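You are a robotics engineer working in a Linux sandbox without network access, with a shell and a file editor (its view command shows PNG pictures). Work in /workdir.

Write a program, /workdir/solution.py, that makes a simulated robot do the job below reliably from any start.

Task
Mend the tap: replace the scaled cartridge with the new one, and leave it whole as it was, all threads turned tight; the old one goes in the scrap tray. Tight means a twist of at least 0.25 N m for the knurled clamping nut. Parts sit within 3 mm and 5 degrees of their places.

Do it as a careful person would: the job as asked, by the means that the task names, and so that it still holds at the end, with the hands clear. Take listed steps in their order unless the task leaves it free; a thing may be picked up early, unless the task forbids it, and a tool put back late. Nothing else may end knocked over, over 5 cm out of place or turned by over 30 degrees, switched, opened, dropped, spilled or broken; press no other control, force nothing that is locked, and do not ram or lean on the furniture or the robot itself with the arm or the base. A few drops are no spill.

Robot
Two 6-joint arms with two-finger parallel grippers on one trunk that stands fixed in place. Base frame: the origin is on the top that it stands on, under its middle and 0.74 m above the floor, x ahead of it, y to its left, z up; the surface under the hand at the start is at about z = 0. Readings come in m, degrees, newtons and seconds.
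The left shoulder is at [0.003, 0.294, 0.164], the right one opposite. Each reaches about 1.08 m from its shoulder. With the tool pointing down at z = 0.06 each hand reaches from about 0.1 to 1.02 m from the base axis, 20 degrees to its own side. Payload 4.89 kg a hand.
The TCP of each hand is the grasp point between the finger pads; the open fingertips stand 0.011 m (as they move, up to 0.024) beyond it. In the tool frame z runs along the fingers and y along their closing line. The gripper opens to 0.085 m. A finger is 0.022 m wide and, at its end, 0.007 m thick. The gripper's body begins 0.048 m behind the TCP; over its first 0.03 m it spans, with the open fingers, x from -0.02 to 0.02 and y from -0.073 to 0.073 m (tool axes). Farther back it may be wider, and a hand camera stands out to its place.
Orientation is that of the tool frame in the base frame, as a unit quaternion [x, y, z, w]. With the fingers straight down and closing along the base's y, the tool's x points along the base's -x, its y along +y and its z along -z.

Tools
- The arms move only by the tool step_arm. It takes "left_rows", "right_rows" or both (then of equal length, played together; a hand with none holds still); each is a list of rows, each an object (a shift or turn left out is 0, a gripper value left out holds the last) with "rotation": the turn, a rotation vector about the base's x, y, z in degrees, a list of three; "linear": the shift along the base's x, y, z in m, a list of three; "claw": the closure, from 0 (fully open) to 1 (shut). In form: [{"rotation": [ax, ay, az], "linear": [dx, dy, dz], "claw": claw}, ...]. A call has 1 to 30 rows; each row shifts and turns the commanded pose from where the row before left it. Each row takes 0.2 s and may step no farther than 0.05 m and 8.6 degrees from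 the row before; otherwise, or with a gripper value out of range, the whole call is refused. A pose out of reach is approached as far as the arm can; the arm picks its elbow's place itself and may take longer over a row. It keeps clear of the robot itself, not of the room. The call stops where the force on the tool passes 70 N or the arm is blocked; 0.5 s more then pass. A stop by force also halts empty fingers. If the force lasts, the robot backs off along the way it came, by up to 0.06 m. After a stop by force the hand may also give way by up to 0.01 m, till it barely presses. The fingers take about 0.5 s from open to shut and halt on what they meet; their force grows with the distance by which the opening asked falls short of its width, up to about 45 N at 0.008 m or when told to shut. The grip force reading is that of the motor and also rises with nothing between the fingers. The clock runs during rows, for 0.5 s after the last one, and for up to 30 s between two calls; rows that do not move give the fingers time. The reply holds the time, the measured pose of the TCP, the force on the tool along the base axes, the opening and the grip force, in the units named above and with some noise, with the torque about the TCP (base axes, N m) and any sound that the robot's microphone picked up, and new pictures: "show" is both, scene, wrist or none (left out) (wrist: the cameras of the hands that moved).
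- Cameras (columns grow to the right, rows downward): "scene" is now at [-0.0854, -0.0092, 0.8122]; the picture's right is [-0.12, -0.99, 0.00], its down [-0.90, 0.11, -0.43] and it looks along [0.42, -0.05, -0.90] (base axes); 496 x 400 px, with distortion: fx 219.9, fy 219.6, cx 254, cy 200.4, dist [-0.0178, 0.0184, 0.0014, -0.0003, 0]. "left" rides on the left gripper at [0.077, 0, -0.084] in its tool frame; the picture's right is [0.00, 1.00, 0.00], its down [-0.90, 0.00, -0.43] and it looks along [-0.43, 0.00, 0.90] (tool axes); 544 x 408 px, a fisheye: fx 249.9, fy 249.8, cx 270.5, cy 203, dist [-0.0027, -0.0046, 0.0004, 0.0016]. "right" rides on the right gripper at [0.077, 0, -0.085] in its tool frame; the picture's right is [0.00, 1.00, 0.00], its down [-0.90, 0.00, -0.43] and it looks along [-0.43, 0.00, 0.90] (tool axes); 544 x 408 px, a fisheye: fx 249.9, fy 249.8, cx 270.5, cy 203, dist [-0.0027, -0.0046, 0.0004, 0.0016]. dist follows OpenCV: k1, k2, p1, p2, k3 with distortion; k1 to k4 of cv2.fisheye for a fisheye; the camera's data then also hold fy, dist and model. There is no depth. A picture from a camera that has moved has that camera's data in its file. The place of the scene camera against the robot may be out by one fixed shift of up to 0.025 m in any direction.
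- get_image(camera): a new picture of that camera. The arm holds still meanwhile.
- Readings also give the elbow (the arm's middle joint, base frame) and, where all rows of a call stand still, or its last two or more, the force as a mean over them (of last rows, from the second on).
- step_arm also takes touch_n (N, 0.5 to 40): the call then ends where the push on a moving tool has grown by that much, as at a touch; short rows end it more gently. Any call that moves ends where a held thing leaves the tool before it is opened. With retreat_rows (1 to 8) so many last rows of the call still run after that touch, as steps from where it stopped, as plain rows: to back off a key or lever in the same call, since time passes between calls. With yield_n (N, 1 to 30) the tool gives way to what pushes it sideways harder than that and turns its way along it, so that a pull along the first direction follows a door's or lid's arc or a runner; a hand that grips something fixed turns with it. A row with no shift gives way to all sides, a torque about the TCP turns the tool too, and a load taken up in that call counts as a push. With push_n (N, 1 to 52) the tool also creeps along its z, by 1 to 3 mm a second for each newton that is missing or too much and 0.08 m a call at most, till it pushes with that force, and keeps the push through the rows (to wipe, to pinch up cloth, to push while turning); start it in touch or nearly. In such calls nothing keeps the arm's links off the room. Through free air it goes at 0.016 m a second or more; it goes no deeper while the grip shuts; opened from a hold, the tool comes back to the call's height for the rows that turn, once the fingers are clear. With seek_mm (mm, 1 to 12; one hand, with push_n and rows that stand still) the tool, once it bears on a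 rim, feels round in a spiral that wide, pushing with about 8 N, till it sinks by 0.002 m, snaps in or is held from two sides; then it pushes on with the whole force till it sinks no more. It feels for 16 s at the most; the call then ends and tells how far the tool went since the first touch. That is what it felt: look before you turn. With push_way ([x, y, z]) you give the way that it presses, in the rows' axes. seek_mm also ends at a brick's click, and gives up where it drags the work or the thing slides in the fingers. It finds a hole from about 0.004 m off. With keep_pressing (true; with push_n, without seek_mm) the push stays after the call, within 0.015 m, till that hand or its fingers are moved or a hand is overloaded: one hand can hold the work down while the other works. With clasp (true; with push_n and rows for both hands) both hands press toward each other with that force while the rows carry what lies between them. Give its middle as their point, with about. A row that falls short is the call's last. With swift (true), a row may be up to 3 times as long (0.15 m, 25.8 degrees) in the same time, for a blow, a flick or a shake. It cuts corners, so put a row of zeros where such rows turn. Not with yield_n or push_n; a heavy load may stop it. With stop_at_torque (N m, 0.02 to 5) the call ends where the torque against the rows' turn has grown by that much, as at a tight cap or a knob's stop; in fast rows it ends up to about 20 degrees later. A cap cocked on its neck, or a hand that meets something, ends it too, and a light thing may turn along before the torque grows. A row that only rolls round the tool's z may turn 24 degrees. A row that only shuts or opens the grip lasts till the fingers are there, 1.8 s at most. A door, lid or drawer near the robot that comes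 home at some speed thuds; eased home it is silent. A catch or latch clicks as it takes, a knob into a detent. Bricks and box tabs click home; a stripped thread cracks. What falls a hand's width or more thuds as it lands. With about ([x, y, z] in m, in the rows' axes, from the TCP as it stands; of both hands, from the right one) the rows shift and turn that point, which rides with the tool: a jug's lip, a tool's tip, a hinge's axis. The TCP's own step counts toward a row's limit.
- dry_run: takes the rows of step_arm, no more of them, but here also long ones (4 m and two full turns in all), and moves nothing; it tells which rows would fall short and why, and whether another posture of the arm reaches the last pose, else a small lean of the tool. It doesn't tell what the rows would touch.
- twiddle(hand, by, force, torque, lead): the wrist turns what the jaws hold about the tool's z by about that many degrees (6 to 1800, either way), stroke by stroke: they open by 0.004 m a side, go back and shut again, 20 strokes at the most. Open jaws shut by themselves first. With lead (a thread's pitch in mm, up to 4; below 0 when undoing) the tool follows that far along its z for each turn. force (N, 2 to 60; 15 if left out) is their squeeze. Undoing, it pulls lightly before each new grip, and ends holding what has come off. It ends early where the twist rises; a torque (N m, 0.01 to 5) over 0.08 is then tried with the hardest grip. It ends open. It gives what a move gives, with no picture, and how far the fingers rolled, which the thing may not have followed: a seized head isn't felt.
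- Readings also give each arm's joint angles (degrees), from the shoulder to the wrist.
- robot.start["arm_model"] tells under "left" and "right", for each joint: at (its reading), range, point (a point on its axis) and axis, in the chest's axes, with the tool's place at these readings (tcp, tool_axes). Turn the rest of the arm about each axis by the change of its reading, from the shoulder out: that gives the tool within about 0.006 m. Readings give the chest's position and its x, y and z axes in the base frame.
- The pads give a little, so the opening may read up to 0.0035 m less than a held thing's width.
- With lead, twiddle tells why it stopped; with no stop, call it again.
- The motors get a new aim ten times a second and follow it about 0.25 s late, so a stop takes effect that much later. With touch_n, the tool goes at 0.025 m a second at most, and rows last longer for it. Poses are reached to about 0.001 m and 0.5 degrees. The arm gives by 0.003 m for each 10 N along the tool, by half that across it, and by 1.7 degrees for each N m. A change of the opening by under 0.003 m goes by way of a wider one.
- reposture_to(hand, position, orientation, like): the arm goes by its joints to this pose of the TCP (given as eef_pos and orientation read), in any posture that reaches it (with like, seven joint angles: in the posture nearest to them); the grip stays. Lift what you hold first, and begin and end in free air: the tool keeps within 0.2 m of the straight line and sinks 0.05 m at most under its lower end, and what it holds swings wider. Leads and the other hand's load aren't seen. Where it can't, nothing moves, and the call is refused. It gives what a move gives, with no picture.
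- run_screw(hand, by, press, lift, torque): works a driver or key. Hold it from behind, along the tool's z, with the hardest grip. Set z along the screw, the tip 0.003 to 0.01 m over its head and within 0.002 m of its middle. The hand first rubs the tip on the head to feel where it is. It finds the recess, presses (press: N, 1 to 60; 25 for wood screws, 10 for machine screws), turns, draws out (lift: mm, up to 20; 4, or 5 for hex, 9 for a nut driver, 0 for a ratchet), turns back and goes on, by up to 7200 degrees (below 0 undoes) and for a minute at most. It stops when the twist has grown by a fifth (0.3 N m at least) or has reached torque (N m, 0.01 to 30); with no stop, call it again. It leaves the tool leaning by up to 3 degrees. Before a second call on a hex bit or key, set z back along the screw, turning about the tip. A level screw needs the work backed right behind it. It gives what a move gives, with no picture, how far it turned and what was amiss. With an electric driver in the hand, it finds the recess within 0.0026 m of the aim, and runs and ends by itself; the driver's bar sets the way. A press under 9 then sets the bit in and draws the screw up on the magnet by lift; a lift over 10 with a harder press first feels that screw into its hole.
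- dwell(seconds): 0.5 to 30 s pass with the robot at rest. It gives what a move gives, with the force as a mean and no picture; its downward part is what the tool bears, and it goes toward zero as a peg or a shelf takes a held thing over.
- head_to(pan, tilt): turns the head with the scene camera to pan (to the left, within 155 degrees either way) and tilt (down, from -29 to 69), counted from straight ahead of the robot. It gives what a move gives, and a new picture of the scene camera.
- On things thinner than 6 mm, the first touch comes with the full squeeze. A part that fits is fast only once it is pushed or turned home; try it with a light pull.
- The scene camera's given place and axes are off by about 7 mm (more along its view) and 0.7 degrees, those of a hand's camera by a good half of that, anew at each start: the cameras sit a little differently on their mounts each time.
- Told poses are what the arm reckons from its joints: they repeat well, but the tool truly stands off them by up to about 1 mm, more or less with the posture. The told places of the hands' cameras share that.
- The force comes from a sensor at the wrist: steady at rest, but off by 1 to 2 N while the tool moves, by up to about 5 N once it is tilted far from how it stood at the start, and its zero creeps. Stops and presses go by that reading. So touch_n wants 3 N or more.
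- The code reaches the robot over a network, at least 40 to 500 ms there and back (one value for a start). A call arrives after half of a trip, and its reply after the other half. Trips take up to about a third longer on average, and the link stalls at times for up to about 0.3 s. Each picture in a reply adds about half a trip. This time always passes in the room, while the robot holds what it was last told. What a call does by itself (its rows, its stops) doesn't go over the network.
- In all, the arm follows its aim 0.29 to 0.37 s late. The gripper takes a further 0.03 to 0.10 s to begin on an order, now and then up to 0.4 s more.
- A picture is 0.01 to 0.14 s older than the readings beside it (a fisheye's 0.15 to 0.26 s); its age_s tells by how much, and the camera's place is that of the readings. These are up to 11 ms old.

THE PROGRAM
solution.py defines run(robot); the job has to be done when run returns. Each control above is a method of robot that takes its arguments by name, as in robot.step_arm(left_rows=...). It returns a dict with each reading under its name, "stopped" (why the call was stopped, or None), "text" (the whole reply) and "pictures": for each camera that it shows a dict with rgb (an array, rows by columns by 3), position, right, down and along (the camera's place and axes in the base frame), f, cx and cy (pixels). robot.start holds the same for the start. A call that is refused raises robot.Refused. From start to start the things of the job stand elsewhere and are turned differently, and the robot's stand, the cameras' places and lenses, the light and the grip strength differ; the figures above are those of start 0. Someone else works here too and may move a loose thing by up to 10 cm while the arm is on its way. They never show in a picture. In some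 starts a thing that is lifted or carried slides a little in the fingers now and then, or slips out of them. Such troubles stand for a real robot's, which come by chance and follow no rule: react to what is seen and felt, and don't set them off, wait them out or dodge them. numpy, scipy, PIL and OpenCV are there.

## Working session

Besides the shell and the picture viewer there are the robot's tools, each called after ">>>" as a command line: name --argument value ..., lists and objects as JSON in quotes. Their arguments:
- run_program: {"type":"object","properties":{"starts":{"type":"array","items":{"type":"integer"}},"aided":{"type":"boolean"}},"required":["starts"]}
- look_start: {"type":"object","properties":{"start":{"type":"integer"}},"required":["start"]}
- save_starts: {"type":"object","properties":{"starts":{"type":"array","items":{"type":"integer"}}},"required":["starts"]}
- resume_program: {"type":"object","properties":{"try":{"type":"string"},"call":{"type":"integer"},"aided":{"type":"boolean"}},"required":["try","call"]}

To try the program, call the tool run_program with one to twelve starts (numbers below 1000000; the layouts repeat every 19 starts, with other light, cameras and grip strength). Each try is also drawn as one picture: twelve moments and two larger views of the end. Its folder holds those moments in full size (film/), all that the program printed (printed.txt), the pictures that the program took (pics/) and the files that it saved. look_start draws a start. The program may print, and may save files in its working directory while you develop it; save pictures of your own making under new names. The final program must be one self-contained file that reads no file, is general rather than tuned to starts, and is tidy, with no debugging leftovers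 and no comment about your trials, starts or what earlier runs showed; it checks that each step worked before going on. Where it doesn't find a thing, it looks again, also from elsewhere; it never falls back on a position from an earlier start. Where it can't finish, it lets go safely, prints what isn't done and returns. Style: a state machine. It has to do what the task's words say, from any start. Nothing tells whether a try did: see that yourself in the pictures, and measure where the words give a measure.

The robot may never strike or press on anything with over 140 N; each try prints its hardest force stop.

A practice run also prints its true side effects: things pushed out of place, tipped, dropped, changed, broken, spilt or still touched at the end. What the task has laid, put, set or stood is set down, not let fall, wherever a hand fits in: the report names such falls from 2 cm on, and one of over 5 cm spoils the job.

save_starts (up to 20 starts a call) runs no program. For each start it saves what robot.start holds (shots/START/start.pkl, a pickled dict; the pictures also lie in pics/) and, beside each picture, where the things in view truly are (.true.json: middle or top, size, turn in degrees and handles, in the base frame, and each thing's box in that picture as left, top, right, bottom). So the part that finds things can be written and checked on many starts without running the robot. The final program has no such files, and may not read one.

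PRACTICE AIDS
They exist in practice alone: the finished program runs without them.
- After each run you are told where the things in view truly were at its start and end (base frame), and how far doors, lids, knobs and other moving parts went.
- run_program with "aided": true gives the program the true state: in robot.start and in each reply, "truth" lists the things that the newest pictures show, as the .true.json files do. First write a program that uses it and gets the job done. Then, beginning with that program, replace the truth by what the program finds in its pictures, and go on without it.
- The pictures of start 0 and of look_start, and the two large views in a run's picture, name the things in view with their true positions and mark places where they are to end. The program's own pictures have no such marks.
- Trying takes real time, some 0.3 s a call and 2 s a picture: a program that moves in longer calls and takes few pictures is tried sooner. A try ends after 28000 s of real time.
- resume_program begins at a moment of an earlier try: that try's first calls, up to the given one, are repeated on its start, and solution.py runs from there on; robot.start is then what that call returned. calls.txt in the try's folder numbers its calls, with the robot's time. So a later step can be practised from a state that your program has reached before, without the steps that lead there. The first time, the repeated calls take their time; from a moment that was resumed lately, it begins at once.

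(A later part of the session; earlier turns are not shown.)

```bash
cd /workdir && cat src/d_hand.py src/e_room.py
```

```text
# ---------------------------------------------------------------- the arm

FULL_OPENING = 0.085
FULL_SQUEEZE = 0.009
STIFFNESS = 3300
WRIST_BACK = 0.242
WRIST_LINK = 0.1
WRIST_RADIUS = 0.05


class Hand:
    """One arm: its last readings, the pose that it was last told, and its moves."""

    def __init__(self, robot, side):
        self.robot, self.side = robot, side
        model = robot.start["arm_model"][side]
        self.foot = np.array(model["point"][0][:2])
        across = np.array(model["axis"][1]) * np.sign(model["axis"][1][1])
        self.side_step = np.subtract(model["tcp"], model["point"][0]) @ across
        self.mount_error = np.eye(4)
        self.least_opening = None
        self.sound = None
        self.read(robot.start)
        self.aim, self.force_at_rest = self.pose.copy(), self.force

    def read(self, reply):
        self.pose = shift(*reply[self.side + "_eef_pos"])
        self.pose[:3, :3] = Rotation.from_quat(reply[self.side + "_orientation"]).as_matrix()
        self.force = np.array(reply[self.side + "_contact_force"])
        self.moment = np.array(reply[self.side + "_moment"])
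        self.opening = reply[self.side + "_gripper_width"]
        self.stopped = reply["stopped"]
        self.text = reply["text"]
        heard = " ".join(re.findall("heard:.*", self.text))
        self.sound = [self.sound, *re.findall("snap|pop", heard)][-1]

    @property
    def place(self):
        return self.pose[:2, 3]

    @property
    def height(self):
        return self.pose[2, 3]

    @property
    def push(self):
        """How much harder the hand presses down than at its last rest."""
        return self.force[2] - self.force_at_rest[2]

    def heading(self, place):
        """The way that the arm points when the wrist is over this place."""
        reach = np.asarray(place[:2]) - self.foot
        return bearing(reach) - np.degrees(np.arcsin(np.clip(self.side_step / length(reach), -1, 1)))

    def wrist(self, tool):
        """For a tool pose: the middles of the wrist's housings, and the angle of its last joint."""
        middle = tool[:3, 3] - WRIST_BACK * tool[:3, 2]
        across = turn(Z * self.heading(middle))[:3, 1]
        link = unit(np.cross(tool[:3, 2], across))
        inner = middle - WRIST_LINK * link
        housings = [middle, middle + 0.02 * link, inner, inner - self.side_step / 2 * across, inner - self.side_step * across]
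        return np.array(housings), bearing(-link @ tool[:3, :2])

    def may_reach(self, tool):
        """A quick guess, which spares dry runs."""
        housings, roll = self.wrist(tool)
        twisted = abs(unit(housings[2] - housings[4]) @ tool[:3, 2]) > 0.88
        return abs(roll) < 168 and not twisted and 0.24 < length(housings[0, :2] - self.foot) < 0.86

    def can_follow(self, poses):
        some = poses[::-1][::len(poses) // 30 + 1][::-1]
        try:
            return "fall short" not in self.robot.dry_run(**self.rows(some))["text"]
        except self.robot.Refused:
            return False

    def rest(self):
        """Let the arm and the camera catch up, and reckon on from where the arm has come to."""
        self.play([self.aim])
        self.aim, self.force_at_rest = self.pose.copy(), self.force

    def look(self):
        self.rest()
        picture = self.robot.get_image(camera=self.side)["pictures"][self.side]
        return View(picture, self.mount_error, self.pose, self.opening)

    def rows(self, poses, openings=None):
        rows, before = [], self.aim
        for index, pose in enumerate(poses):
            rows.append({"linear": (pose[:3, 3] - before[:3, 3]).tolist(),
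                         "rotation": turn_between(before, pose).tolist()})
            if openings is not None:
                rows[-1]["claw"] = float(np.clip(1 - openings[index] / FULL_OPENING, 0, 1))
            before = pose
        return {self.side + "_rows": rows}

    def play(self, poses, openings=None, **options):
        """Step through the poses. Tells whether a stop ended that early."""
        for first in range(0, len(poses), 30):
            batch = poses[first:first + 30]
            widths = None if openings is None else openings[first:first + 30]
            self.read(self.robot.step_arm(**self.rows(batch, widths), **options))
            fell_short = "as far as the arm can" in self.text
            if self.stopped and "row's line" in self.stopped:
                way = unit(batch[-1][:3, 3] - self.aim[:3, 3])
                self.aim = shift(*way * np.dot(way, self.pose[:3, 3] - self.aim[:3, 3])) @ self.aim
            else:
                self.aim = (self.pose if self.stopped or fell_short else batch[-1]).copy()
            if self.least_opening is not None and (
                    self.opening < self.least_opening or "left the tool" in (self.stopped or "")):
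                self.least_opening = None
                raise Dropped("the part left the fingers")
            if fell_short:
                raise Setback("a pose was out of reach")
            if self.stopped:
                return True
        return False

    def line(self, start, goal, step, turn_step):
        """Poses from start to goal, turning the way round that the wrist's range allows."""
        yaws, swings = [], []
        for pose in (start, goal):
            housings, roll = self.wrist(pose)
            near = self.heading(housings[0]) + roll
            yaw, swing = split_turn(pose @ FINGERS_DOWN)
            yaws.append(near + wrap(yaw - near))
            swings.append(swing)
        angle = abs(yaws[1] - yaws[0]) + length(swings[1] - swings[0])
        count = int(np.ceil(max(length(goal[:3, 3] - start[:3, 3]) / step, angle / turn_step, 1e-3)))
        return [shift(*(1 - s) * start[:3, 3] + s * goal[:3, 3])
                @ turn((1 - s) * swings[0] + s * swings[1])
                @ turn(Z * ((1 - s) * yaws[0] + s * yaws[1])) @ FINGERS_DOWN
                for s in np.arange(1, count + 1) / count]

    def path(self, goals, step, turn_step):
        """Poses along straight lines through the goals, with a short rest at each corner."""
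        legs = [self.line(start, goal, step, turn_step) + [goal] for start, goal in zip([self.aim, *goals], goals)]
        return sum(legs, [])[:-1]

    def move(self, *goals, step=0.035, opening=None):
        """Go through free air."""
        empty = self.least_opening is None
        poses = self.path(goals, step, 18.0 if empty else 8.0)
        openings = None if opening is None else [opening] * len(poses)
        if self.play(poses, openings, **({"swift": True} if empty else {})):
            raise Setback("the arm was stopped on its way")

    def settle(self, goal, within=0.0004):
        """Work off what the arm's own error leaves between it and the goal."""
        for _ in range(3):
            error, twist = goal[:3, 3] - self.pose[:3, 3], turn_between(self.pose, goal)
            if length(error[:2]) < within and length(twist) < 0.5:
                break
            aim = turn(0.6 * twist) @ self.aim
            aim[:3, 3] = self.aim[:3, 3] + 0.6 * error
            self.play([aim])
        self.aim = self.pose.copy()

    def nudge(self, x=0.0, y=0.0, z=0.0, rest=2):
        """A small shift, then a rest that gives a steady force reading."""
        self.play([shift(x, y, z) @ self.aim] * (1 + rest))

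    def feel(self, travel, force=4.0, step=0.003):
        """Shift slowly by the travel, or until something is touched. Tells whether it was."""
        count = max(1, int(np.ceil(length(travel) / step)))
        return self.play([shift(*travel * (k + 1) / count) @ self.aim for k in range(count)], touch_n=force)

    def bear(self, force):
        """Press down with about this force on what is touched; below 0, pull."""
        self.nudge(z=(self.push - force) / STIFFNESS)

    def seek(self):
        """Feel round for the opening on whose rim the load bears."""
        self.play([self.aim] * 3, push_n=8, seek_mm=3)
        self.aim = self.pose.copy()

    def twist(self, angle, rise=0.0, step=22.5, **options):
        """Turn about the vertical, anticlockwise as seen from above, while rising."""
        count = max(1, int(np.ceil(abs(angle) / step)))
        return self.play([shift(z=rise * s) @ self.aim @ turn(-Z * angle * s)
                          for s in np.arange(1, count + 1) / count], **options)

    def close_on(self, width, squeeze=FULL_SQUEEZE):
        """Shut gently on a thing of this width. Tells whether such a thing is now held."""
        openings = list(np.linspace(self.opening, width, 4)[1:]) + [max(0.0, width - squeeze)] * 2
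        self.play([self.aim] * len(openings), openings)
        return abs(self.opening - width) < 0.0035

    def open_to(self, opening):
        self.least_opening = None
        self.play([self.aim] * 2, [min(opening, self.opening + 0.003), opening])


# ---------------------------------------------------------------- the table and what stands on it

LEAFLET_HEIGHT = 0.27
LEAFLET_SLOPE = 0.3
LEAST_LIKENESS = 0.24
PLAIN_LIKENESS = 0.4


class Room:
    """Maps of the table from above, and the poses of the tap, the tray and the parts."""

    LOW, HIGH, CELL = np.array([-0.2, -0.85]), np.array([0.9, 0.55]), 0.005

    def __init__(self, parts):
        self.parts = parts
        self.tap = self.tray = None
        self.bare = np.zeros(self.grid(0).shape[:2], bool)
        self.open_table = np.zeros(self.bare.shape)
        self.far_edge, self.right_edge = self.HIGH[0], self.LOW[1]

    def grid(self, z):
        return level_grid(self.LOW, self.HIGH, self.CELL, z)

    def depth_in(self, mask):
        return ndimage.distance_transform_edt(mask) * self.CELL

    def read_map(self, values, points):
        cells = np.moveaxis((points[..., :2] - self.LOW) / self.CELL, -1, 0)
        return ndimage.map_coordinates(values, cells, order=1, mode="nearest")

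    def things(self, without):
        things = [(TAP_BULK, self.tap), (TRAY_BULK, self.tray)]
        things += [(part.bulk, part.pose) for part in self.parts if part is not without]
        return [(bulk, pose) for bulk, pose in things if pose is not None]

    def screens(self, without, margin=0.0):
        return [(pose, np.stack([bulk[:, 0:6:2] - margin, bulk[:, 1:6:2] + margin], axis=1))
                for bulk, pose in self.things(without)]

    def screen(self, views, without, margin=0.0):
        """Have the views leave out what is hidden by the things that are known."""
        for view in views:
            view.screens = self.screens(without, margin)

    def chart(self, views):
        """Map how far each place is from the table's edge and from big things, such as the leaflet."""
        grid = self.grid(0)
        low = from_above(views, [view.table for view in views], grid).max(axis=0).filled(0) > 0.5
        if self.tray is not None:
            low |= distance_to(TRAY_BULK, self.tray, grid) < 0.015
        low = largest_patch(ndimage.binary_opening(low))
        big = self.depth_in(self.depth_in(~low) < 0.04) <= 0.04
        self.open_table = self.depth_in(~big) - self.depth_in(big)
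        self.far_edge, self.right_edge = grid[self.open_table > 0.02, 0].max(), grid[self.open_table > 0.02, 1].min()

    def note_bare(self, views):
        table = from_above(views, [view.table for view in views], self.grid(0.005)).max(axis=0)
        self.bare = np.where(np.ma.getmaskarray(table), self.bare, table.data > 0.5)

    def find_tray(self, views):
        """Lay the tray's outline over what is red. Tells whether it fits anywhere."""
        grid = self.grid(TRAY_RIM)
        for view in views:
            view.screens = []
        red = from_above(views, [view.tints["red"] for view in views], grid).mean(axis=0)
        votes = np.float32((2 * red - 1).filled(0))
        near = level_grid((-0.12, -0.12), (0.12, 0.12), self.CELL, 0.002)
        best, pose = 0.0, None
        for yaw in range(0, 180, 6):
            apart = distance_to(TRAY_BULK[:1], turn(Z * yaw), near)
            inside, around = (cv2.filter2D(votes, -1, np.float32(mask / mask.sum()))
                              for mask in (apart < 0, (apart > 0.005) & (apart < 0.025)))
            match = np.maximum(inside, 0) * np.maximum(-around, 0)
            if match.max() > best:
                best, pose = match.max(), upright(grid.reshape(-1, 3)[match.argmax()], yaw)
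        if best > 0.25:
            self.tray = pose
        return best > 0.25

    def in_tray(self, part):
        local = carry_points(inverse(self.tray) @ part.pose, part.shape.points)
        return np.all(np.abs(local[:, :2]) < TRAY_BULK[0, [1, 3]]) and local[:, 2].min() < TRAY_FLOOR + 0.005

    def blots(self, views, part, z=0.02):
        """Places where the views agree on a small thing that is not known yet, the likest to the part first."""
        grid = self.grid(z)
        self.screen(views, part, 0.005)
        news = from_above(views, [blur(view.news, 1.5) for view in views], grid).min(axis=0)
        tints = from_above(views, [0.2 + 0.8 * view.tints[part.tint] for view in views], grid)
        behind = np.array([eye + (grid - eye) * eye[2] / (eye[2] - z) for eye in (view.pose[:3, 3] for view in views)])
        tints[self.read_map(self.open_table, behind) < -0.01] = np.ma.masked
        tint = tints.sum(axis=0) / (0.5 * tints.count(axis=0) + 0.5 * len(views))
        strength = blur(np.sqrt((news * tint).filled(0)) * (self.open_table > -0.01), 0.011 / self.CELL)
        peaks = (strength == ndimage.maximum_filter(strength, 9)) & (strength > 0.15)
        clearness = strength * (1 - blur(news.filled(1), 0.04 / self.CELL)) ** 4
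        self.clearness = np.sort(clearness[peaks])[::-1]
        return list(grid[peaks][np.argsort(-clearness[peaks])][:, :2])

    def clearance(self, points, without):
        """How far each point is from everything but the table.

        Big things may lean back as the leaflet does, and walls may rise at the table's far and right edges.
        """
        aside = np.maximum(*(self.read_map(self.open_table, points - slope * points[..., 2:] * X)
                             for slope in (0, LEAFLET_SLOPE)))
        gaps = [np.maximum(aside, points[..., 2] - LEAFLET_HEIGHT),
                self.far_edge - points[..., 0], points[..., 1] - self.right_edge]
        return np.min(gaps + [distance_to(bulk, pose, points) for bulk, pose in self.things(without)], axis=0)

    def misfit(self, part, pose):
        """By how much the part would float, or sink into something, in this pose."""
        points = carry_points(pose, part.shape.points[::3])
        gaps = [distance_to(bulk, where, points).min() for bulk, where in self.things(part)]
        return abs(min(gaps + [points[:, 2].min()]))

    def top_of_tap(self, without):
        return max(pose[2, 3] + bulk[:, 5].max() for bulk, pose in self.things(without)
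                   if length(pose[:2, 3] - self.tap[:2, 3]) < 0.03)

    def free_spots(self, part, space, foot):
        """Bare places near the tap with that much space round them, or with as much as there is."""
        grid = self.grid(0.003)
        spaces = np.min([self.clearance(grid, part), self.clearance(self.grid(0.05), part),
                         self.depth_in(ndimage.binary_closing(self.bare)), length(grid[..., :2] - foot) - 0.22], axis=0)
        merit = np.where(spaces > 0.04, np.minimum(spaces, space) - 0.1 * length(grid - self.tap[:3, 3]), -1)
        spots = []
        while merit.max() > -1 and len(spots) < 6:
            spots.append(grid.reshape(-1, 3)[merit.argmax()] * (1, 1, 0))
            merit[length(grid - spots[-1]) < 0.06] = -1
        return spots

    def tray_spots(self):
        return [carry_points(self.tray, (along, 0, TRAY_FLOOR)) for along in (0, 0.035, -0.035)]

    def recognise(self, views, part, place, on_tap=False):
        """The part's pose near the place, however it lies, or None."""
        def merit(score, pose):
            askew = 1 < lean(pose) < 179
            return score - 0.04 * askew - 15 * max(0.0, self.misfit(part, pose) - 0.004)

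        self.screen(views, part)
        level = [turn(Z * yaw) @ turn(X * flip) for flip in part.flips for yaw in range(0, part.period - 5, 10)]
        if on_tap:
            top = shift(*place, self.top_of_tap(part))
            seeds = [top @ attitude @ shift(*-THICK) for attitude in level + part.attitudes]
            found = fits(views, part.shape, seeds, disc(0.024, np.arange(-0.035, 0.026, 0.005), 0.004), ANY_WAY, 16)
        else:
            floors = [0.0] + [bulk[0, 5] for bulk, pose in ((TAP_BULK, self.tap), (TRAY_BULK, self.tray))
                              if distance_to(bulk[:1], pose, np.append(place, 0)) < 0.015]
            seeds = [part.resting(attitude, place, floor) for attitude in level for floor in floors]
            found = fits(views, part.shape, seeds, disc(0.03), ON_THE_LEVEL)
            if merit(*found[0]) < PLAIN_LIKENESS:
                seeds = [part.resting(attitude, place) for attitude in part.attitudes]
                found += [(score, pose) for score, pose in fits(views, part.shape, seeds, disc(0.03, floors), ANY_WAY)
                          if all(abs(lean(pose) - flip) > 10 for flip in part.flips)]
        best = max(found, key=lambda one: merit(*one))
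        return best[1] if merit(*best) > LEAST_LIKENESS else None
```

```bash
cd /workdir && cat src/f_pilot.py
```

```text
# ---------------------------------------------------------------- moving about the table

FINGER_PLAY = 0.016
HOVER = 0.05
OPEN_MIDDLE = (0.33, -0.12)


@lru_cache(maxsize=None)
def hand_points(opening):
    """Points all over the gripper and its camera, in the tool frame."""
    steps = np.array(list(product(np.linspace(0, 1, 5), repeat=3)))
    steps = steps[(np.abs(steps - 0.5) == 0.5).any(axis=1)]
    camera = np.array([(0.038, -0.016, -0.13), (0.104, 0.016, -0.08)])
    return np.concatenate([low + steps * (high - low) for low, high in (*hand_boxes(opening), camera)])


def hand_lowest(tool, width):
    """The height of the hand's lowest point as it opens from or shuts on this width."""
    return tool[2, 3] + min((hand_points(opening) @ tool[2, :3]).min() for opening in (width, width + FINGER_PLAY))


class Pilot:
    """Takes the hand, and the part that it holds, about the room without touching anything."""

    def __init__(self, hand, room):
        self.hand, self.room = hand, room
        self.load = self.grip = self.held = None
        self.first_likeness = self.first_offset = None

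    def gap(self, tool, opening, without=None):
        """How far the hand and the wrist would be from the things in the room."""
        housings = self.hand.wrist(tool)[0]
        points = carry_points(tool, hand_points(round(opening, 3)))
        return min(self.room.clearance(points, without).min(),
                   min(self.room.clearance(housings, without).min(), housings[:, 2].min()) - WRIST_RADIUS)

    def way_gap(self, tool, opening):
        """Like gap, but for a hand on its way: its load and the table count too."""
        gaps = [self.gap(tool, opening, self.load), hand_lowest(tool, round(opening, 3))]
        if self.load:
            points = carry_points(tool @ self.held, self.load.shape.points[::7])
            gaps += [self.room.clearance(points, self.load).min(), points[:, 2].min()]
        return min(gaps)

    def clear_way(self, stations, opening, heights):
        """Corners of a way through the stations, at the first of these heights at which it is clear; or None."""
        hand = self.hand
        for z in heights:
            corners = [at_height(pose, max(z, pose[2, 3])) for pose in (hand.aim, *stations)]
            across = [pose for leg in zip(corners, corners[1:]) for pose in hand.line(*leg, 0.015, 10)]
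            down = hand.line(corners[-1], stations[-1], 0.02, 10)
            if (all(self.way_gap(pose, max(opening, hand.opening)) > 0.012 for pose in across)
                    and all(self.way_gap(pose, opening) > 0.001 for pose in down)):
                return [pose for before, pose in zip([hand.aim] + corners, corners + stations[-1:])
                        if not np.allclose(before, pose)] or stations[-1:]
        return None

    def route(self, goal, opening, then):
        """Corners of a clear way to the goal that the arm can follow, and go on from to then; or None."""
        middle = hand_down(OPEN_MIDDLE, self.hand.heading(OPEN_MIDDLE), 0.0)
        for stations, heights in product(([goal], [middle, goal]), ((0.0, 0.07, 0.11, 0.15), (0.19, 0.24, 0.3, 0.38))):
            corners = self.clear_way(stations, opening, heights)
            if corners and self.hand.can_follow(self.hand.path(corners + list(then), 0.05, 25)):
                return corners
        return None

    def travel(self, goal, opening=FULL_OPENING, then=()):
        """Go to the goal if there is a way. Tells whether there was."""
        corners = self.route(goal, self.grip.width if self.load else opening, then)
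        if corners and self.load:
            self.hand.move(*corners, step=0.025)
        elif corners:
            self.hand.move(*corners, opening=opening)
        return bool(corners)

    def look_from(self, poses):
        return [self.hand.look() for pose in poses if self.hand.may_reach(pose) and self.travel(pose)]

    def look_around(self, place, z, part, twist=0.0):
        """Views of a place from three sides, as near and as slanting as the room allows."""
        hand, target, views = self.hand, np.append(place, z), []
        sides = np.array([-120, 0, 120]) * (1 if hand.wrist(hand.aim)[1] < 0 else -1)
        for side in sides + twist:
            for (back, rise), aside in product(((0.05, 0.09), (0.0, 0.1), (0.07, 0.17), (-0.03, 0.17), (0.08, 0.3)),
                                               (0, 30, -30)):
                yaw = hand.heading(place) + side + aside
                pose = hand_down(place, yaw, z + rise) @ shift(x=back)
                eye = carry_points(pose, CAMERA_PLACE)
                blocked = any(hidden(*carry_points(inverse(where), [eye, target]), boxes)
                              for where, boxes in self.room.screens(part)) and z < 0.05
                if not blocked and self.way_gap(pose, FULL_OPENING) > 0.015 and (seen := self.look_from([pose])):
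                    views += seen
                    break
        return views

    def can_hold(self, tool, width, part, margin):
        """Whether the hand fits round the part there, and on its way in or out."""
        back = tool @ shift(z=-HOVER)
        return (self.hand.may_reach(tool) and self.hand.may_reach(back)
                and all(self.gap(pose, opening, part) > margin for pose, opening
                        in ((tool, width + FINGER_PLAY), (tool, width), (back, width + FINGER_PLAY))))

    def rests(self, part, tool, width):
        """The rests, with their costs, that a hand at this pose in the part's frame can leave it in."""
        rests = []
        for cost, attitude in part.rests:
            laid = part.resting(attitude, (0, 0)) @ tool
            if slant(laid) < 86 and hand_lowest(laid, width) > 0.0005:
                rests.append((cost + (slant(laid) / 45) ** 2, cost >= part.PASSING_REST, attitude))
        return sorted(rests, key=lambda rest: rest[0])

    def holds(self, part):
        """Ways to take the part, as its pose and a grip: work grips first, then those that best stand it up."""
        poses, roll, ways = part.alike(part.pose), self.hand.wrist(self.hand.aim)[1], []
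        for held in part.work_grips + part.grips:
            local = carry_points(inverse(held.tool), part.shape.points)[:, None]
            low, high = np.moveaxis(hand_boxes(held.width + 0.005), 1, 0)
            rests = self.rests(part, held.tool, held.width)
            if not rests or np.all((local > low) & (local < high), axis=2).any():
                continue
            for pose in poses:
                tool = pose @ held.tool
                if slant(tool) < 76 and hand_lowest(tool, held.width) > 0.001:
                    cost = held.cost + rests[0][0] + (slant(tool) / 45) ** 2 + abs(self.hand.wrist(tool)[1] - roll) / 1000
                    ways.append((cost - 10 * part.fit_for_work(pose, held), pose, held))
        ways = [(cost + more, margin, pose, held) for cost, pose, held in ways
                for more, margin in ((0, 0.012), (0.7, 0.005), (2, 0.0008))]
        for _, margin, pose, held in sorted(ways, key=lambda way: way[0]):
            if self.can_hold(pose @ held.tool, held.width, part, margin):
                yield pose, held

    def placings(self, spots=None):
        """Poses in which the load can be let go, the best first."""
        part, hand, tool = self.load, self.hand, inverse(self.held)
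        roll = hand.wrist(hand.aim)[1]
        for cost, passing, attitude in self.rests(part, tool, self.grip.width):
            for spot in spots or self.room.free_spots(part, 0.16 if cost > 0.5 else 0.09, hand.foot):
                poses = [part.resting(turn(Z * yaw) @ attitude, spot, spot[2]) for yaw in range(0, 360, 15)]
                for pose in sorted(poses, key=lambda pose: abs(hand.wrist(pose @ tool)[1] - 0.7 * roll)):
                    opposite = shift(*spot) @ turn(Z * 180) @ shift(*-spot) @ pose @ tool
                    beside = self.room.clearance(carry_points(pose, part.shape.points[::7]) + 0.02 * Z, part).min()
                    if (beside > (0.008 if spots else 0.035) and self.can_hold(pose @ tool, self.grip.width, part, 0.008)
                            and (not passing or any(self.can_hold(opposite @ turn(Z * half), self.grip.width, part, 0.015)
                                                    for half in (0, 180)))):
                        yield pose

    def take_up(self, part, pose, held):
        """Note how the part sits in the fingers, which have centred it and squared it between them."""
        off = inverse(self.hand.pose) @ pose @ held.tool
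        self.load, self.grip = part, held
        self.held = shift(off[0, 3], 0, off[2, 3]) @ turn(Y * turn_between(np.eye(4), off)[1]) @ inverse(held.tool)
        self.hand.least_opening = min(held.width, self.hand.opening) - 0.004

    def let_go(self):
        """Open the fingers and draw them back."""
        self.load = None
        self.hand.open_to(self.grip.width + FINGER_PLAY)
        self.hand.move(self.hand.aim @ shift(z=-HOVER - slant(self.hand.aim) / 2500), step=0.012)

    def look_at_load(self):
        view = self.hand.look()
        self.room.screen([view], self.load)
        return [view], self.load.shape, self.hand.pose

    def note_hold(self):
        """Note how the freshly gripped load looks, as the measure for check_hold."""
        views, shape, tool = self.look_at_load()
        seen = refine(views, shape, tool @ self.held, (0.002, 0.001, 0.002, 0, 0, 0), tool[:3, :3])
        self.first_likeness, self.first_offset = likeness(views, shape, seen), inverse(tool @ self.held) @ seen

    def check_hold(self):
        """See how the load sits in the fingers now. Tells whether it has done no more than slide down."""
        views, shape, tool = self.look_at_load()
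        before = tool @ self.held @ self.first_offset
        slides = np.outer(np.arange(-0.016, 0.0061, 0.001), Z)
        score, slid = fits(views, shape, [before], slides, (0, 0, 0.004, 0, 0, 0))[0]
        pivot = shift(*carry_points(before, self.grip.point))
        seeds = [pivot @ turn(tool[:3, 1] * angle) @ inverse(pivot) @ before for angle in range(-60, 61, 6)]
        shifts = disc(0.014, cell=0.002)[:, :2] @ tool[:3, ::2].T
        other_score, swung = fits(views, shape, seeds, shifts, (0.003, 0, 0.003, 0, 8, 0), 4, tool[:3, :3])[0]
        moved = length(turn_between(slid, swung)) > 6 or length(swung[:3, 3] - slid[:3, 3]) > 0.005
        askew = moved and other_score > max(0.7 * self.first_likeness, score + 0.1)
        if askew or abs(slid[2, 3] - before[2, 3]) > 0.0015 and score > 0.7 * self.first_likeness:
            self.held = inverse(tool) @ (swung if askew else slid) @ inverse(self.first_offset)
        return not askew
```

```bash
cd /workdir && cat src/g_job.py
```

```text
# ---------------------------------------------------------------- the job

THREAD_PITCH = 0.0015
THREAD_LENGTH = 0.005
LUG_HEIGHT = 0.0065
MOST_SLIDE = 0.007
STROKE_END = 145
TIGHT = 0.5
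MOST_SETBACKS = 10
MOST_STATES = 300
WAY_OUT = [(0.45, 0.5), (0.3, 0.72), (0.0, 0.78), (-0.21, 0.67)]
SURVEYS = [[((0.33, -0.38), 0), ((0.28, -0.15), 0), ((0.28, 0.12), 0), ((0.26, -0.02), 150), ((0.32, -0.27), 150)],
           [((0.5, -0.42), 100), ((0.45, -0.15), -60), ((0.38, 0.25), 60), ((0.22, 0.12), 140), ((0.24, -0.18), 90)]]


class Job:
    """The state machine. Each state is a method that does one step and gives the next state."""

    def __init__(self, robot):
        self.hand, self.idle_hand = Hand(robot, "right"), Hand(robot, "left")
        self.lever, self.cover, self.nut = Lever("lever"), Cover("cover"), Nut("clamping nut")
        self.old, self.new = Cartridge("scaled cartridge"), Cartridge("new cartridge", Where.LOOSE, "blue")
        self.parts = [self.old, self.new, self.nut, self.cover, self.lever]
        self.room = Room(self.parts)
        self.pilot = Pilot(self.hand, self.room)
        self.part = self.lever
        self.just_seen = None
        self.views = []
        self.surveys = 0

    def run(self):
        state = self.make_room
        for _ in range(MOST_STATES):
            try:
                state = state()
            except (Setback, self.hand.robot.Refused) as trouble:
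                print(f"Setback with the {self.part.name} ({state.__name__}): {trouble}")
                self.part.setbacks += 1
                state = self.recover if self.part.setbacks < MOST_SETBACKS else None
            if state is None:
                break
        self.finish()

    # ------------------------------------------------------------ taking stock

    def make_room(self):
        """Swing the idle arm round to the back, which turns its shoulder away from the work."""
        idle, hand = self.idle_hand, self.hand
        idle.move(at_height(idle.aim, 0.5), *(hand_down(place, idle.heading(place), 0.58) for place in WAY_OUT))
        hand.move(at_height(hand.aim, max(hand.height, 0.34)), opening=FULL_OPENING)
        return self.find_tap

    def survey(self):
        """Views of the whole table, from other places than the last time."""
        self.surveys += 1
        views = self.pilot.look_from(hand_down(place, yaw, 0.34) for place, yaw in SURVEYS[1 - self.surveys % 2])
        if not views:
            raise Setback("no view of the table could be reached")
        return views

    def find_tap(self):
        """Find the lever's two dots, and measure the tap and the camera's mount by them."""
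        room, hand = self.room, self.hand
        self.views += self.survey()
        room.find_tray(self.views)
        room.chart(self.views)
        for place in room.blots(self.views, self.lever, DOT_HEIGHT)[:4]:
            views = self.pilot.look_from(hand_down(place + (0, aside), 0, 0.24) for aside in (-0.07, 0.07))
            if all(find_dots(view, place, 0.05) is None for view in views):
                continue
            views += self.pilot.look_from([shift(*place + (0.03, 0), 0.21) @ turn(Y * 25) @ FINGERS_DOWN] + [
                hand_down(place, hand.heading(place) + yaw, 0.185) for yaw in (-135, -45, 45, 135)])
            dotted = [(view, dots) for view in views if (dots := find_dots(view, place, 0.05)) is not None]
            if len(dotted) < 5:
                continue
            tap, mount_error = fit_tap(*zip(*dotted), place)
            seat = tap @ shift(z=LEVER_SEAT)
            if np.mean([likeness([view], LEVER_SHAPE, view.seeming(mount_error) @ seat) for view in views]) > 0.2:
                room.tap, hand.mount_error = tap, mount_error
                self.views += views
                return self.find_tray
        raise Setback("the tap was not found")

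    def find_tray(self):
        for view in self.views:
            view.pose = view.told @ self.hand.mount_error
        if not self.room.find_tray(self.views):
            self.views += self.survey()
            raise Setback("the scrap tray was not found")
        self.room.chart(self.views)
        self.room.note_bare(self.views)
        for part in (self.old, self.nut, self.cover, self.lever):
            part.pose = self.seat(part)
        self.new.last_place = next(iter(self.room.blots(self.views, self.new)), None)
        return self.choose

    def seat(self, part):
        return self.room.tap @ shift(z=part.seat)

    def due(self):
        """The part that goes to its place next, once all that covers it is off the tap."""
        left = [part for part in self.parts if part.where is not Where.DONE and (part, part.where) != (self.old, Where.LOST)]
        free = all(part.where is not Where.ON_TAP and not self.in_the_way(part) for part in left[1:])
        return left[0] if left and free and left[0].where is not Where.LOST else None

    def in_the_way(self, part):
        if part.where is not Where.LOOSE or part.pose is None:
            return False
        points = carry_points(inverse(self.room.tap) @ part.pose, part.shape.points)
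        return np.any((length(points[:, :2]) < 0.06) & (points[:, 2] > 0.075))

    def choose(self):
        """First know where everything is, then clear the tap from the top down, then build it up."""
        astray = [part for part in self.parts if part.where is Where.LOOSE and part.pose is None]
        on_tap = [part for part in self.parts[::-1] if part.where is Where.ON_TAP]
        part = next(iter(astray + list(filter(self.in_the_way, self.parts)) + on_tap), self.due())
        if part is None:
            return self.look_over
        self.part = part
        return self.pick if part.where is Where.ON_TAP or part is self.just_seen else self.find

    def find(self):
        """Look for a loose part: where it last was, then all over the table, then on top of the tap."""
        part, room = self.part, self.room
        part.pose = None
        for views, place, on_tap in self.leads(part):
            part.pose = room.recognise(views, part, place, on_tap) if views else None
            if part.pose is not None:
                part.last_place, self.just_seen, self.views = carry_points(part.pose, THICK)[:2], part, views
                room.note_bare(views)
                if part is self.old and part.set_down and room.find_tray(views) and room.in_tray(part):
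                    part.where = Where.DONE
                return self.choose
        part.searches += 1
        if part.searches >= 3:
            part.where = Where.LOST
        raise Setback("it was not found")

    def leads(self, part):
        """Views to seek the part in, each with the place in them and whether that is on top of the tap."""
        twist = (0, 40, -40)[part.setbacks % 3]
        if part.last_place is not None and (views := self.pilot.look_around(part.last_place, 0.025, part, twist)):
            near = [(length(place - part.last_place), place) for place in self.room.blots(views, part)]
            for apart, place in sorted(near, key=lambda one: one[0])[:3]:
                if apart < 0.2:
                    yield views if apart < 0.03 else self.pilot.look_around(place, 0.025, part, twist), place, False
            yield views, part.last_place, False
        views = self.survey()
        self.room.find_tray(views)
        for place in self.room.blots(views, part)[:4]:
            yield self.pilot.look_around(place, 0.025, part, twist), place, False
        axis = self.room.tap[:2, 3]
        yield self.pilot.look_around(axis, 0.11, part, twist), axis, True

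    def look_over(self):
        """At the end, see that the scaled cartridge is still in the tray."""
        if self.old.where is not Where.DONE or self.just_seen is self.old:
            return None
        self.old.where = Where.LOOSE
        return self.choose

    # ------------------------------------------------------------ taking and setting down

    def pick(self):
        part, hand, pilot = self.part, self.hand, self.pilot
        views = self.views if self.just_seen is part else []
        self.just_seen = None
        for pose, held in islice(pilot.holds(part), 40):
            tool = pose @ held.tool
            if pilot.travel(tool @ shift(z=-HOVER), max(0.05, held.width + FINGER_PLAY), then=[tool]):
                break
        else:
            raise Setback("the hand cannot get at it")
        view = hand.look()
        self.room.screen(views + [view], part)
        score, now = fits([view], part.shape, [pose], disc(0.021), ON_THE_LEVEL)[0]
        if part.where is Where.LOOSE:
            if score < 0.15 or length(now[:3, 3] - pose[:3, 3]) > 0.005:
                raise Setback("it is no longer where it was seen")
            if lean(pose) < 1:
                pose = refine(views + [view], part.shape, pose, (0.002, 0.002, 0, 0, 0, 0))
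        hand.move(pose @ held.tool @ shift(z=-HOVER), opening=held.width + FINGER_PLAY)
        hand.feel(hand.aim[:3, 2] * HOVER, force=6.0, step=0.005)
        if length(hand.pose[:3, 3] - (pose @ held.tool)[:3, 3]) > 0.004:
            raise Setback("the fingers met something on their way in")
        if not hand.close_on(held.width):
            hand.open_to(held.width + FINGER_PLAY)
            raise Setback("the fingers did not shut on it")
        pilot.take_up(part, pose, held)
        pilot.note_hold()
        part.ready, part.set_down = part.fit_for_work(pose, held) and part.where is Where.LOOSE, False
        return self.unscrew if part is self.nut and part.where is Where.ON_TAP else self.lift

    def lift(self):
        """Draw the part straight up, clear of the tap if it is on it."""
        part, hand = self.part, self.hand
        pose = hand.pose @ self.pilot.held
        over_tap = length(pose[:2, 3] - self.room.tap[:2, 3]) < 0.04
        rise = max(0.005, self.room.top_of_tap(part) + 0.018 - part.lowest(pose)) if over_tap else 0.025
        if hand.feel(Z * min(rise, 0.01), force=35.0, step=0.005):
            self.pilot.let_go()
            raise Setback("it does not come up")
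        part.where, part.pose = Where.LOOSE, None
        hand.move(shift(z=max(0.0, rise - 0.01)) @ hand.aim, step=0.01)
        if part is self.old:
            return self.scrap
        return self.fit if part.ready and part is self.due() else self.set_aside

    def carry(self, spots=None):
        """Take the load to just above a place where it can be let go. Gives its pose there."""
        pilot = self.pilot
        for pose in islice(pilot.placings(spots), 30):
            tool = pose @ inverse(pilot.held)
            if pilot.travel(shift(z=0.04 if spots else 0.015) @ tool, then=[tool, tool @ shift(z=-HOVER - slant(tool) / 2500)]):
                return pose
        raise Setback("there is no place to set it down")

    def set_aside(self):
        for _ in range(3):
            pose = self.carry()
            if self.pilot.check_hold():
                break
        return self.set_down(pose)

    def scrap(self):
        """Carry the scaled cartridge to the tray, and see that the tray is still there."""
        room = self.room
        pose, tray = self.carry(room.tray_spots()), room.tray
        if not room.find_tray([self.hand.look()]) and not room.find_tray(self.survey()):
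            raise Setback("the scrap tray was not found")
        if length(room.tray[:2, 3] - tray[:2, 3]) > 0.015:
            raise Setback("the scrap tray is no longer where it was seen")
        if not self.pilot.check_hold():
            raise Setback("it has turned in the fingers")
        return self.set_down(pose)

    def set_down(self, pose):
        part, hand, pilot = self.part, self.hand, self.pilot

        def above():
            return part.lowest(hand.pose @ pilot.held) - part.lowest(pose)

        if not hand.feel(-Z * (above() - 0.005), step=0.004):
            hand.feel(-Z * 0.012, step=0.0015)
        if above() > 0.009:
            self.room.bare[length(self.room.grid(0)[..., :2] - pose[:2, 3]) < 0.03] = False
            raise Setback("something is in the way where it was to stand")
        part.last_place, part.set_down = carry_points(pose, THICK)[:2], True
        pilot.let_go()
        return self.choose

    # ------------------------------------------------------------ the work at the tap

    def proud(self):
        """How far the load stands above its seat, or the nut above the start of its thread."""
        goal = self.seat(self.part)[2, 3] + THREAD_LENGTH * (self.part is self.nut)
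        return (self.hand.pose @ self.pilot.held)[2, 3] - goal

    def line_up(self, height):
        """Bring the load over its seat, that far above it."""
        hand, pilot = self.hand, self.pilot
        wanted = STROKE_END if self.part is self.nut else 0
        tools = [shift(z=height) @ pose @ inverse(pilot.held) for pose in self.part.alike(self.seat(self.part))]
        tool = min(tools, key=lambda tool: abs(hand.wrist(tool)[1] - wanted))
        if not pilot.travel(tool, then=[shift(z=-height) @ tool]):
            raise Setback("there is no way to the tap")
        hand.settle(tool)

    def lower(self):
        """Feel the load down as far as it goes, a little harder each time that it catches."""
        hand = self.hand
        hand.sound = None
        for force in (4, 6, 8, None, 8, 12):
            if force is None:
                hand.seek()
            else:
                hand.feel(-Z * (self.proud() + 0.008), force, step=0.004 if force == 4 else 0.002)
            if hand.sound == "snap" or self.proud() < 0.0015:
                break

    def fit(self):
        part, hand, pilot = self.part, self.hand, self.pilot
        height = self.room.top_of_tap(part) + 0.012 - self.seat(part)[2, 3]
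        self.line_up(height)
        if not pilot.check_hold():
            raise Setback("it has turned in the fingers")
        self.lower()
        if part is self.new and abs(self.proud() - LUG_HEIGHT) < 0.0025:
            # The lugs bear on the collar, so they lie across the notches.
            hand.move(shift(z=height) @ hand.aim, step=0.01)
            pilot.held = pilot.held @ turn(Z * 90)
            self.line_up(height)
            self.lower()
        if self.proud() > MOST_SLIDE and hand.sound != "snap":
            raise Setback("it does not go home")
        return self.screw_on if part is self.nut else self.press_home

    def press_home(self):
        """Push the part home. The cover and the lever snap on, which is heard or borne out by a light pull."""
        part, hand = self.part, self.hand
        hand.bear(8 if hand.sound == "snap" or part is self.new else 20)
        if part is not self.new:
            height = hand.height
            hand.bear(1)
            hand.bear(-2.5)
            stayed = hand.height - height < 0.0004 and self.proud() < 0.0015
            hand.bear(8)
            if not (stayed or hand.sound == "snap"):
                raise Setback("it does not snap on")
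        # The pads draw back as they open; a light push keeps them from pulling the part off again.
        hand.bear(4)
        part.where, part.pose = Where.ON_TAP, self.seat(part)
        self.pilot.let_go()
        part.fast = hand.sound != "pop"
        return self.inspect

    def stroke(self, end, lift=0.0, **options):
        """Turn the nut till the wrist is at that angle, following the thread. Tells whether a stop came first."""
        angle = end - self.hand.wrist(self.hand.aim)[1]
        return self.hand.twist(angle, THREAD_PITCH * angle / 360 + lift, **options)

    def grip_anew(self, roll):
        """Let go of the nut on its thread, wind the wrist back to that angle and take hold again."""
        hand, held = self.hand, self.nut.work_grips[0]
        axis = self.room.tap[:2, 3]
        pose = upright(axis, hand.heading(axis) + roll, self.seat(self.nut)[2, 3] + THREAD_LENGTH / 2)
        self.pilot.load = None
        hand.open_to(held.width + FINGER_PLAY)
        hand.move(pose @ held.tool)
        hand.settle(pose @ held.tool, within=0.0007)
        if not hand.close_on(held.width):
            hand.open_to(held.width + FINGER_PLAY)
            raise Setback("the fingers did not shut on it")
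        self.pilot.take_up(self.nut, pose, held)

    def nut_is_free(self):
        """Try the nut with a light pull."""
        hand, height = self.hand, self.hand.height
        hand.nudge(z=height + 0.004 - hand.aim[2, 3])
        if hand.height - height > 0.0025 and hand.force[2] > -5:
            return True
        hand.nudge(z=-0.004, rest=0)
        return False

    def unscrew(self):
        for _ in range(10):
            self.stroke(STROKE_END, lift=0.0008)
            if self.nut_is_free():
                self.pilot.held = inverse(self.hand.pose) @ at_height(self.hand.pose @ self.pilot.held,
                                                                      self.seat(self.nut)[2, 3] + 2 * THREAD_LENGTH)
                return self.lift
            self.grip_anew(-STROKE_END)
        raise Setback("it does not come off its thread")

    def screw_on(self):
        """Start the nut on its thread."""
        hand = self.hand
        for force in (4, 7, 10):
            hand.bear(force)
            self.stroke(-STROKE_END, step=15, stop_at_torque=0.2)
            if not self.nut_is_free():
                self.nut.where, self.nut.pose = Where.ON_TAP, self.seat(self.nut)
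                return self.tighten
            hand.twist(STROKE_END - hand.wrist(hand.aim)[1])
            self.lower()
        raise Setback("it does not catch the thread")

    def tighten(self):
        """Run the nut down, then turn it on in small steps till the wrist feels that it is tight."""
        hand = self.hand
        for _ in range(9):
            self.grip_anew(STROKE_END)
            if not self.stroke(-STROKE_END + 15, step=15, stop_at_torque=0.2):
                continue
            for _ in range(20):
                hand.play([hand.aim @ turn(Z * 1.5)] * 3)
                if hand.moment[2] > TIGHT:
                    self.nut.fast = True
                    self.pilot.let_go()
                    return self.inspect
        raise Setback("it does not get tight")

    def inspect(self):
        """See whether the part sits where it belongs. If not, it has to come off again."""
        part, seat = self.part, self.seat(self.part)
        views = self.pilot.look_around(seat[:2, 3], 0.1, part)
        if not views:
            raise Setback("no view of the tap could be reached")
        self.room.screen(views, part)
        heights = np.outer(np.arange(0, 0.012, 0.001), Z)
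        score, pose = fits(views, part.shape, [seat], heights, (0.002, 0.002, 0.004, 1, 1, 10))[0]
        askew = part is self.lever and (length(turn_between(seat, pose)) > 4.5 or lean(pose) > 2.5)
        fast, part.fast = part.fast, False
        if score < 0.15:
            part.where, part.pose, part.last_place = Where.LOOSE, None, None
            raise Setback("it is not on the tap")
        if abs(pose[2, 3] - seat[2, 3]) > 0.002 or length(pose[:2, 3] - seat[:2, 3]) > 0.003 or askew or not fast:
            part.pose = at_height(seat, pose[2, 3])
            raise Setback("it does not sit fast")
        part.where = Where.DONE
        print(f"The {part.name} {part.where.value}.")
        return self.choose

    # ------------------------------------------------------------ setbacks and the end

    def recover(self):
        """Get the hand clear and settle what is known of the part, so that the work can go on."""
        part, hand, pilot = self.part, self.hand, self.pilot
        self.just_seen, part.ready = None, False
        if self.lever.pose is None and self.lever.where is Where.ON_TAP:
            return self.find_tap if self.room.tap is None else self.find_tray
        if pilot.load and hand.least_opening is None:
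            pilot.load = None
            if part.where is Where.LOOSE:
                part.pose, part.last_place = None, None
            hand.open_to(pilot.grip.width + FINGER_PLAY)
        elif pilot.load and part.where is Where.LOOSE:
            return self.scrap if part is self.old and part.pose is None else self.lift
        elif pilot.load:
            pilot.let_go()
        if hand.height < 0.2:
            hand.move(hand.aim @ shift(z=-0.03), at_height(hand.aim @ shift(z=-0.03), 0.21), step=0.015)
        return self.choose

    def finish(self):
        """Put down what is still held, take the hand away and tell what is not done."""
        hand = self.hand
        for step in (lambda: hand.least_opening and hand.feel(-Z * hand.height),
                     lambda: self.pilot.load and self.pilot.let_go(),
                     lambda: hand.move(at_height(hand.aim, max(hand.height, 0.36)))):
            try:
                step()
            except (Setback, hand.robot.Refused) as trouble:
                print(f"While clearing the hand: {trouble}")
        left = [f"the {part.name} {part.where.value}" for part in self.parts if part.where is not Where.DONE]
        print("Not done: " + "; ".join(left) + "." if left else "The tap is mended.")


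def run(robot):
    Job(robot).run()
```

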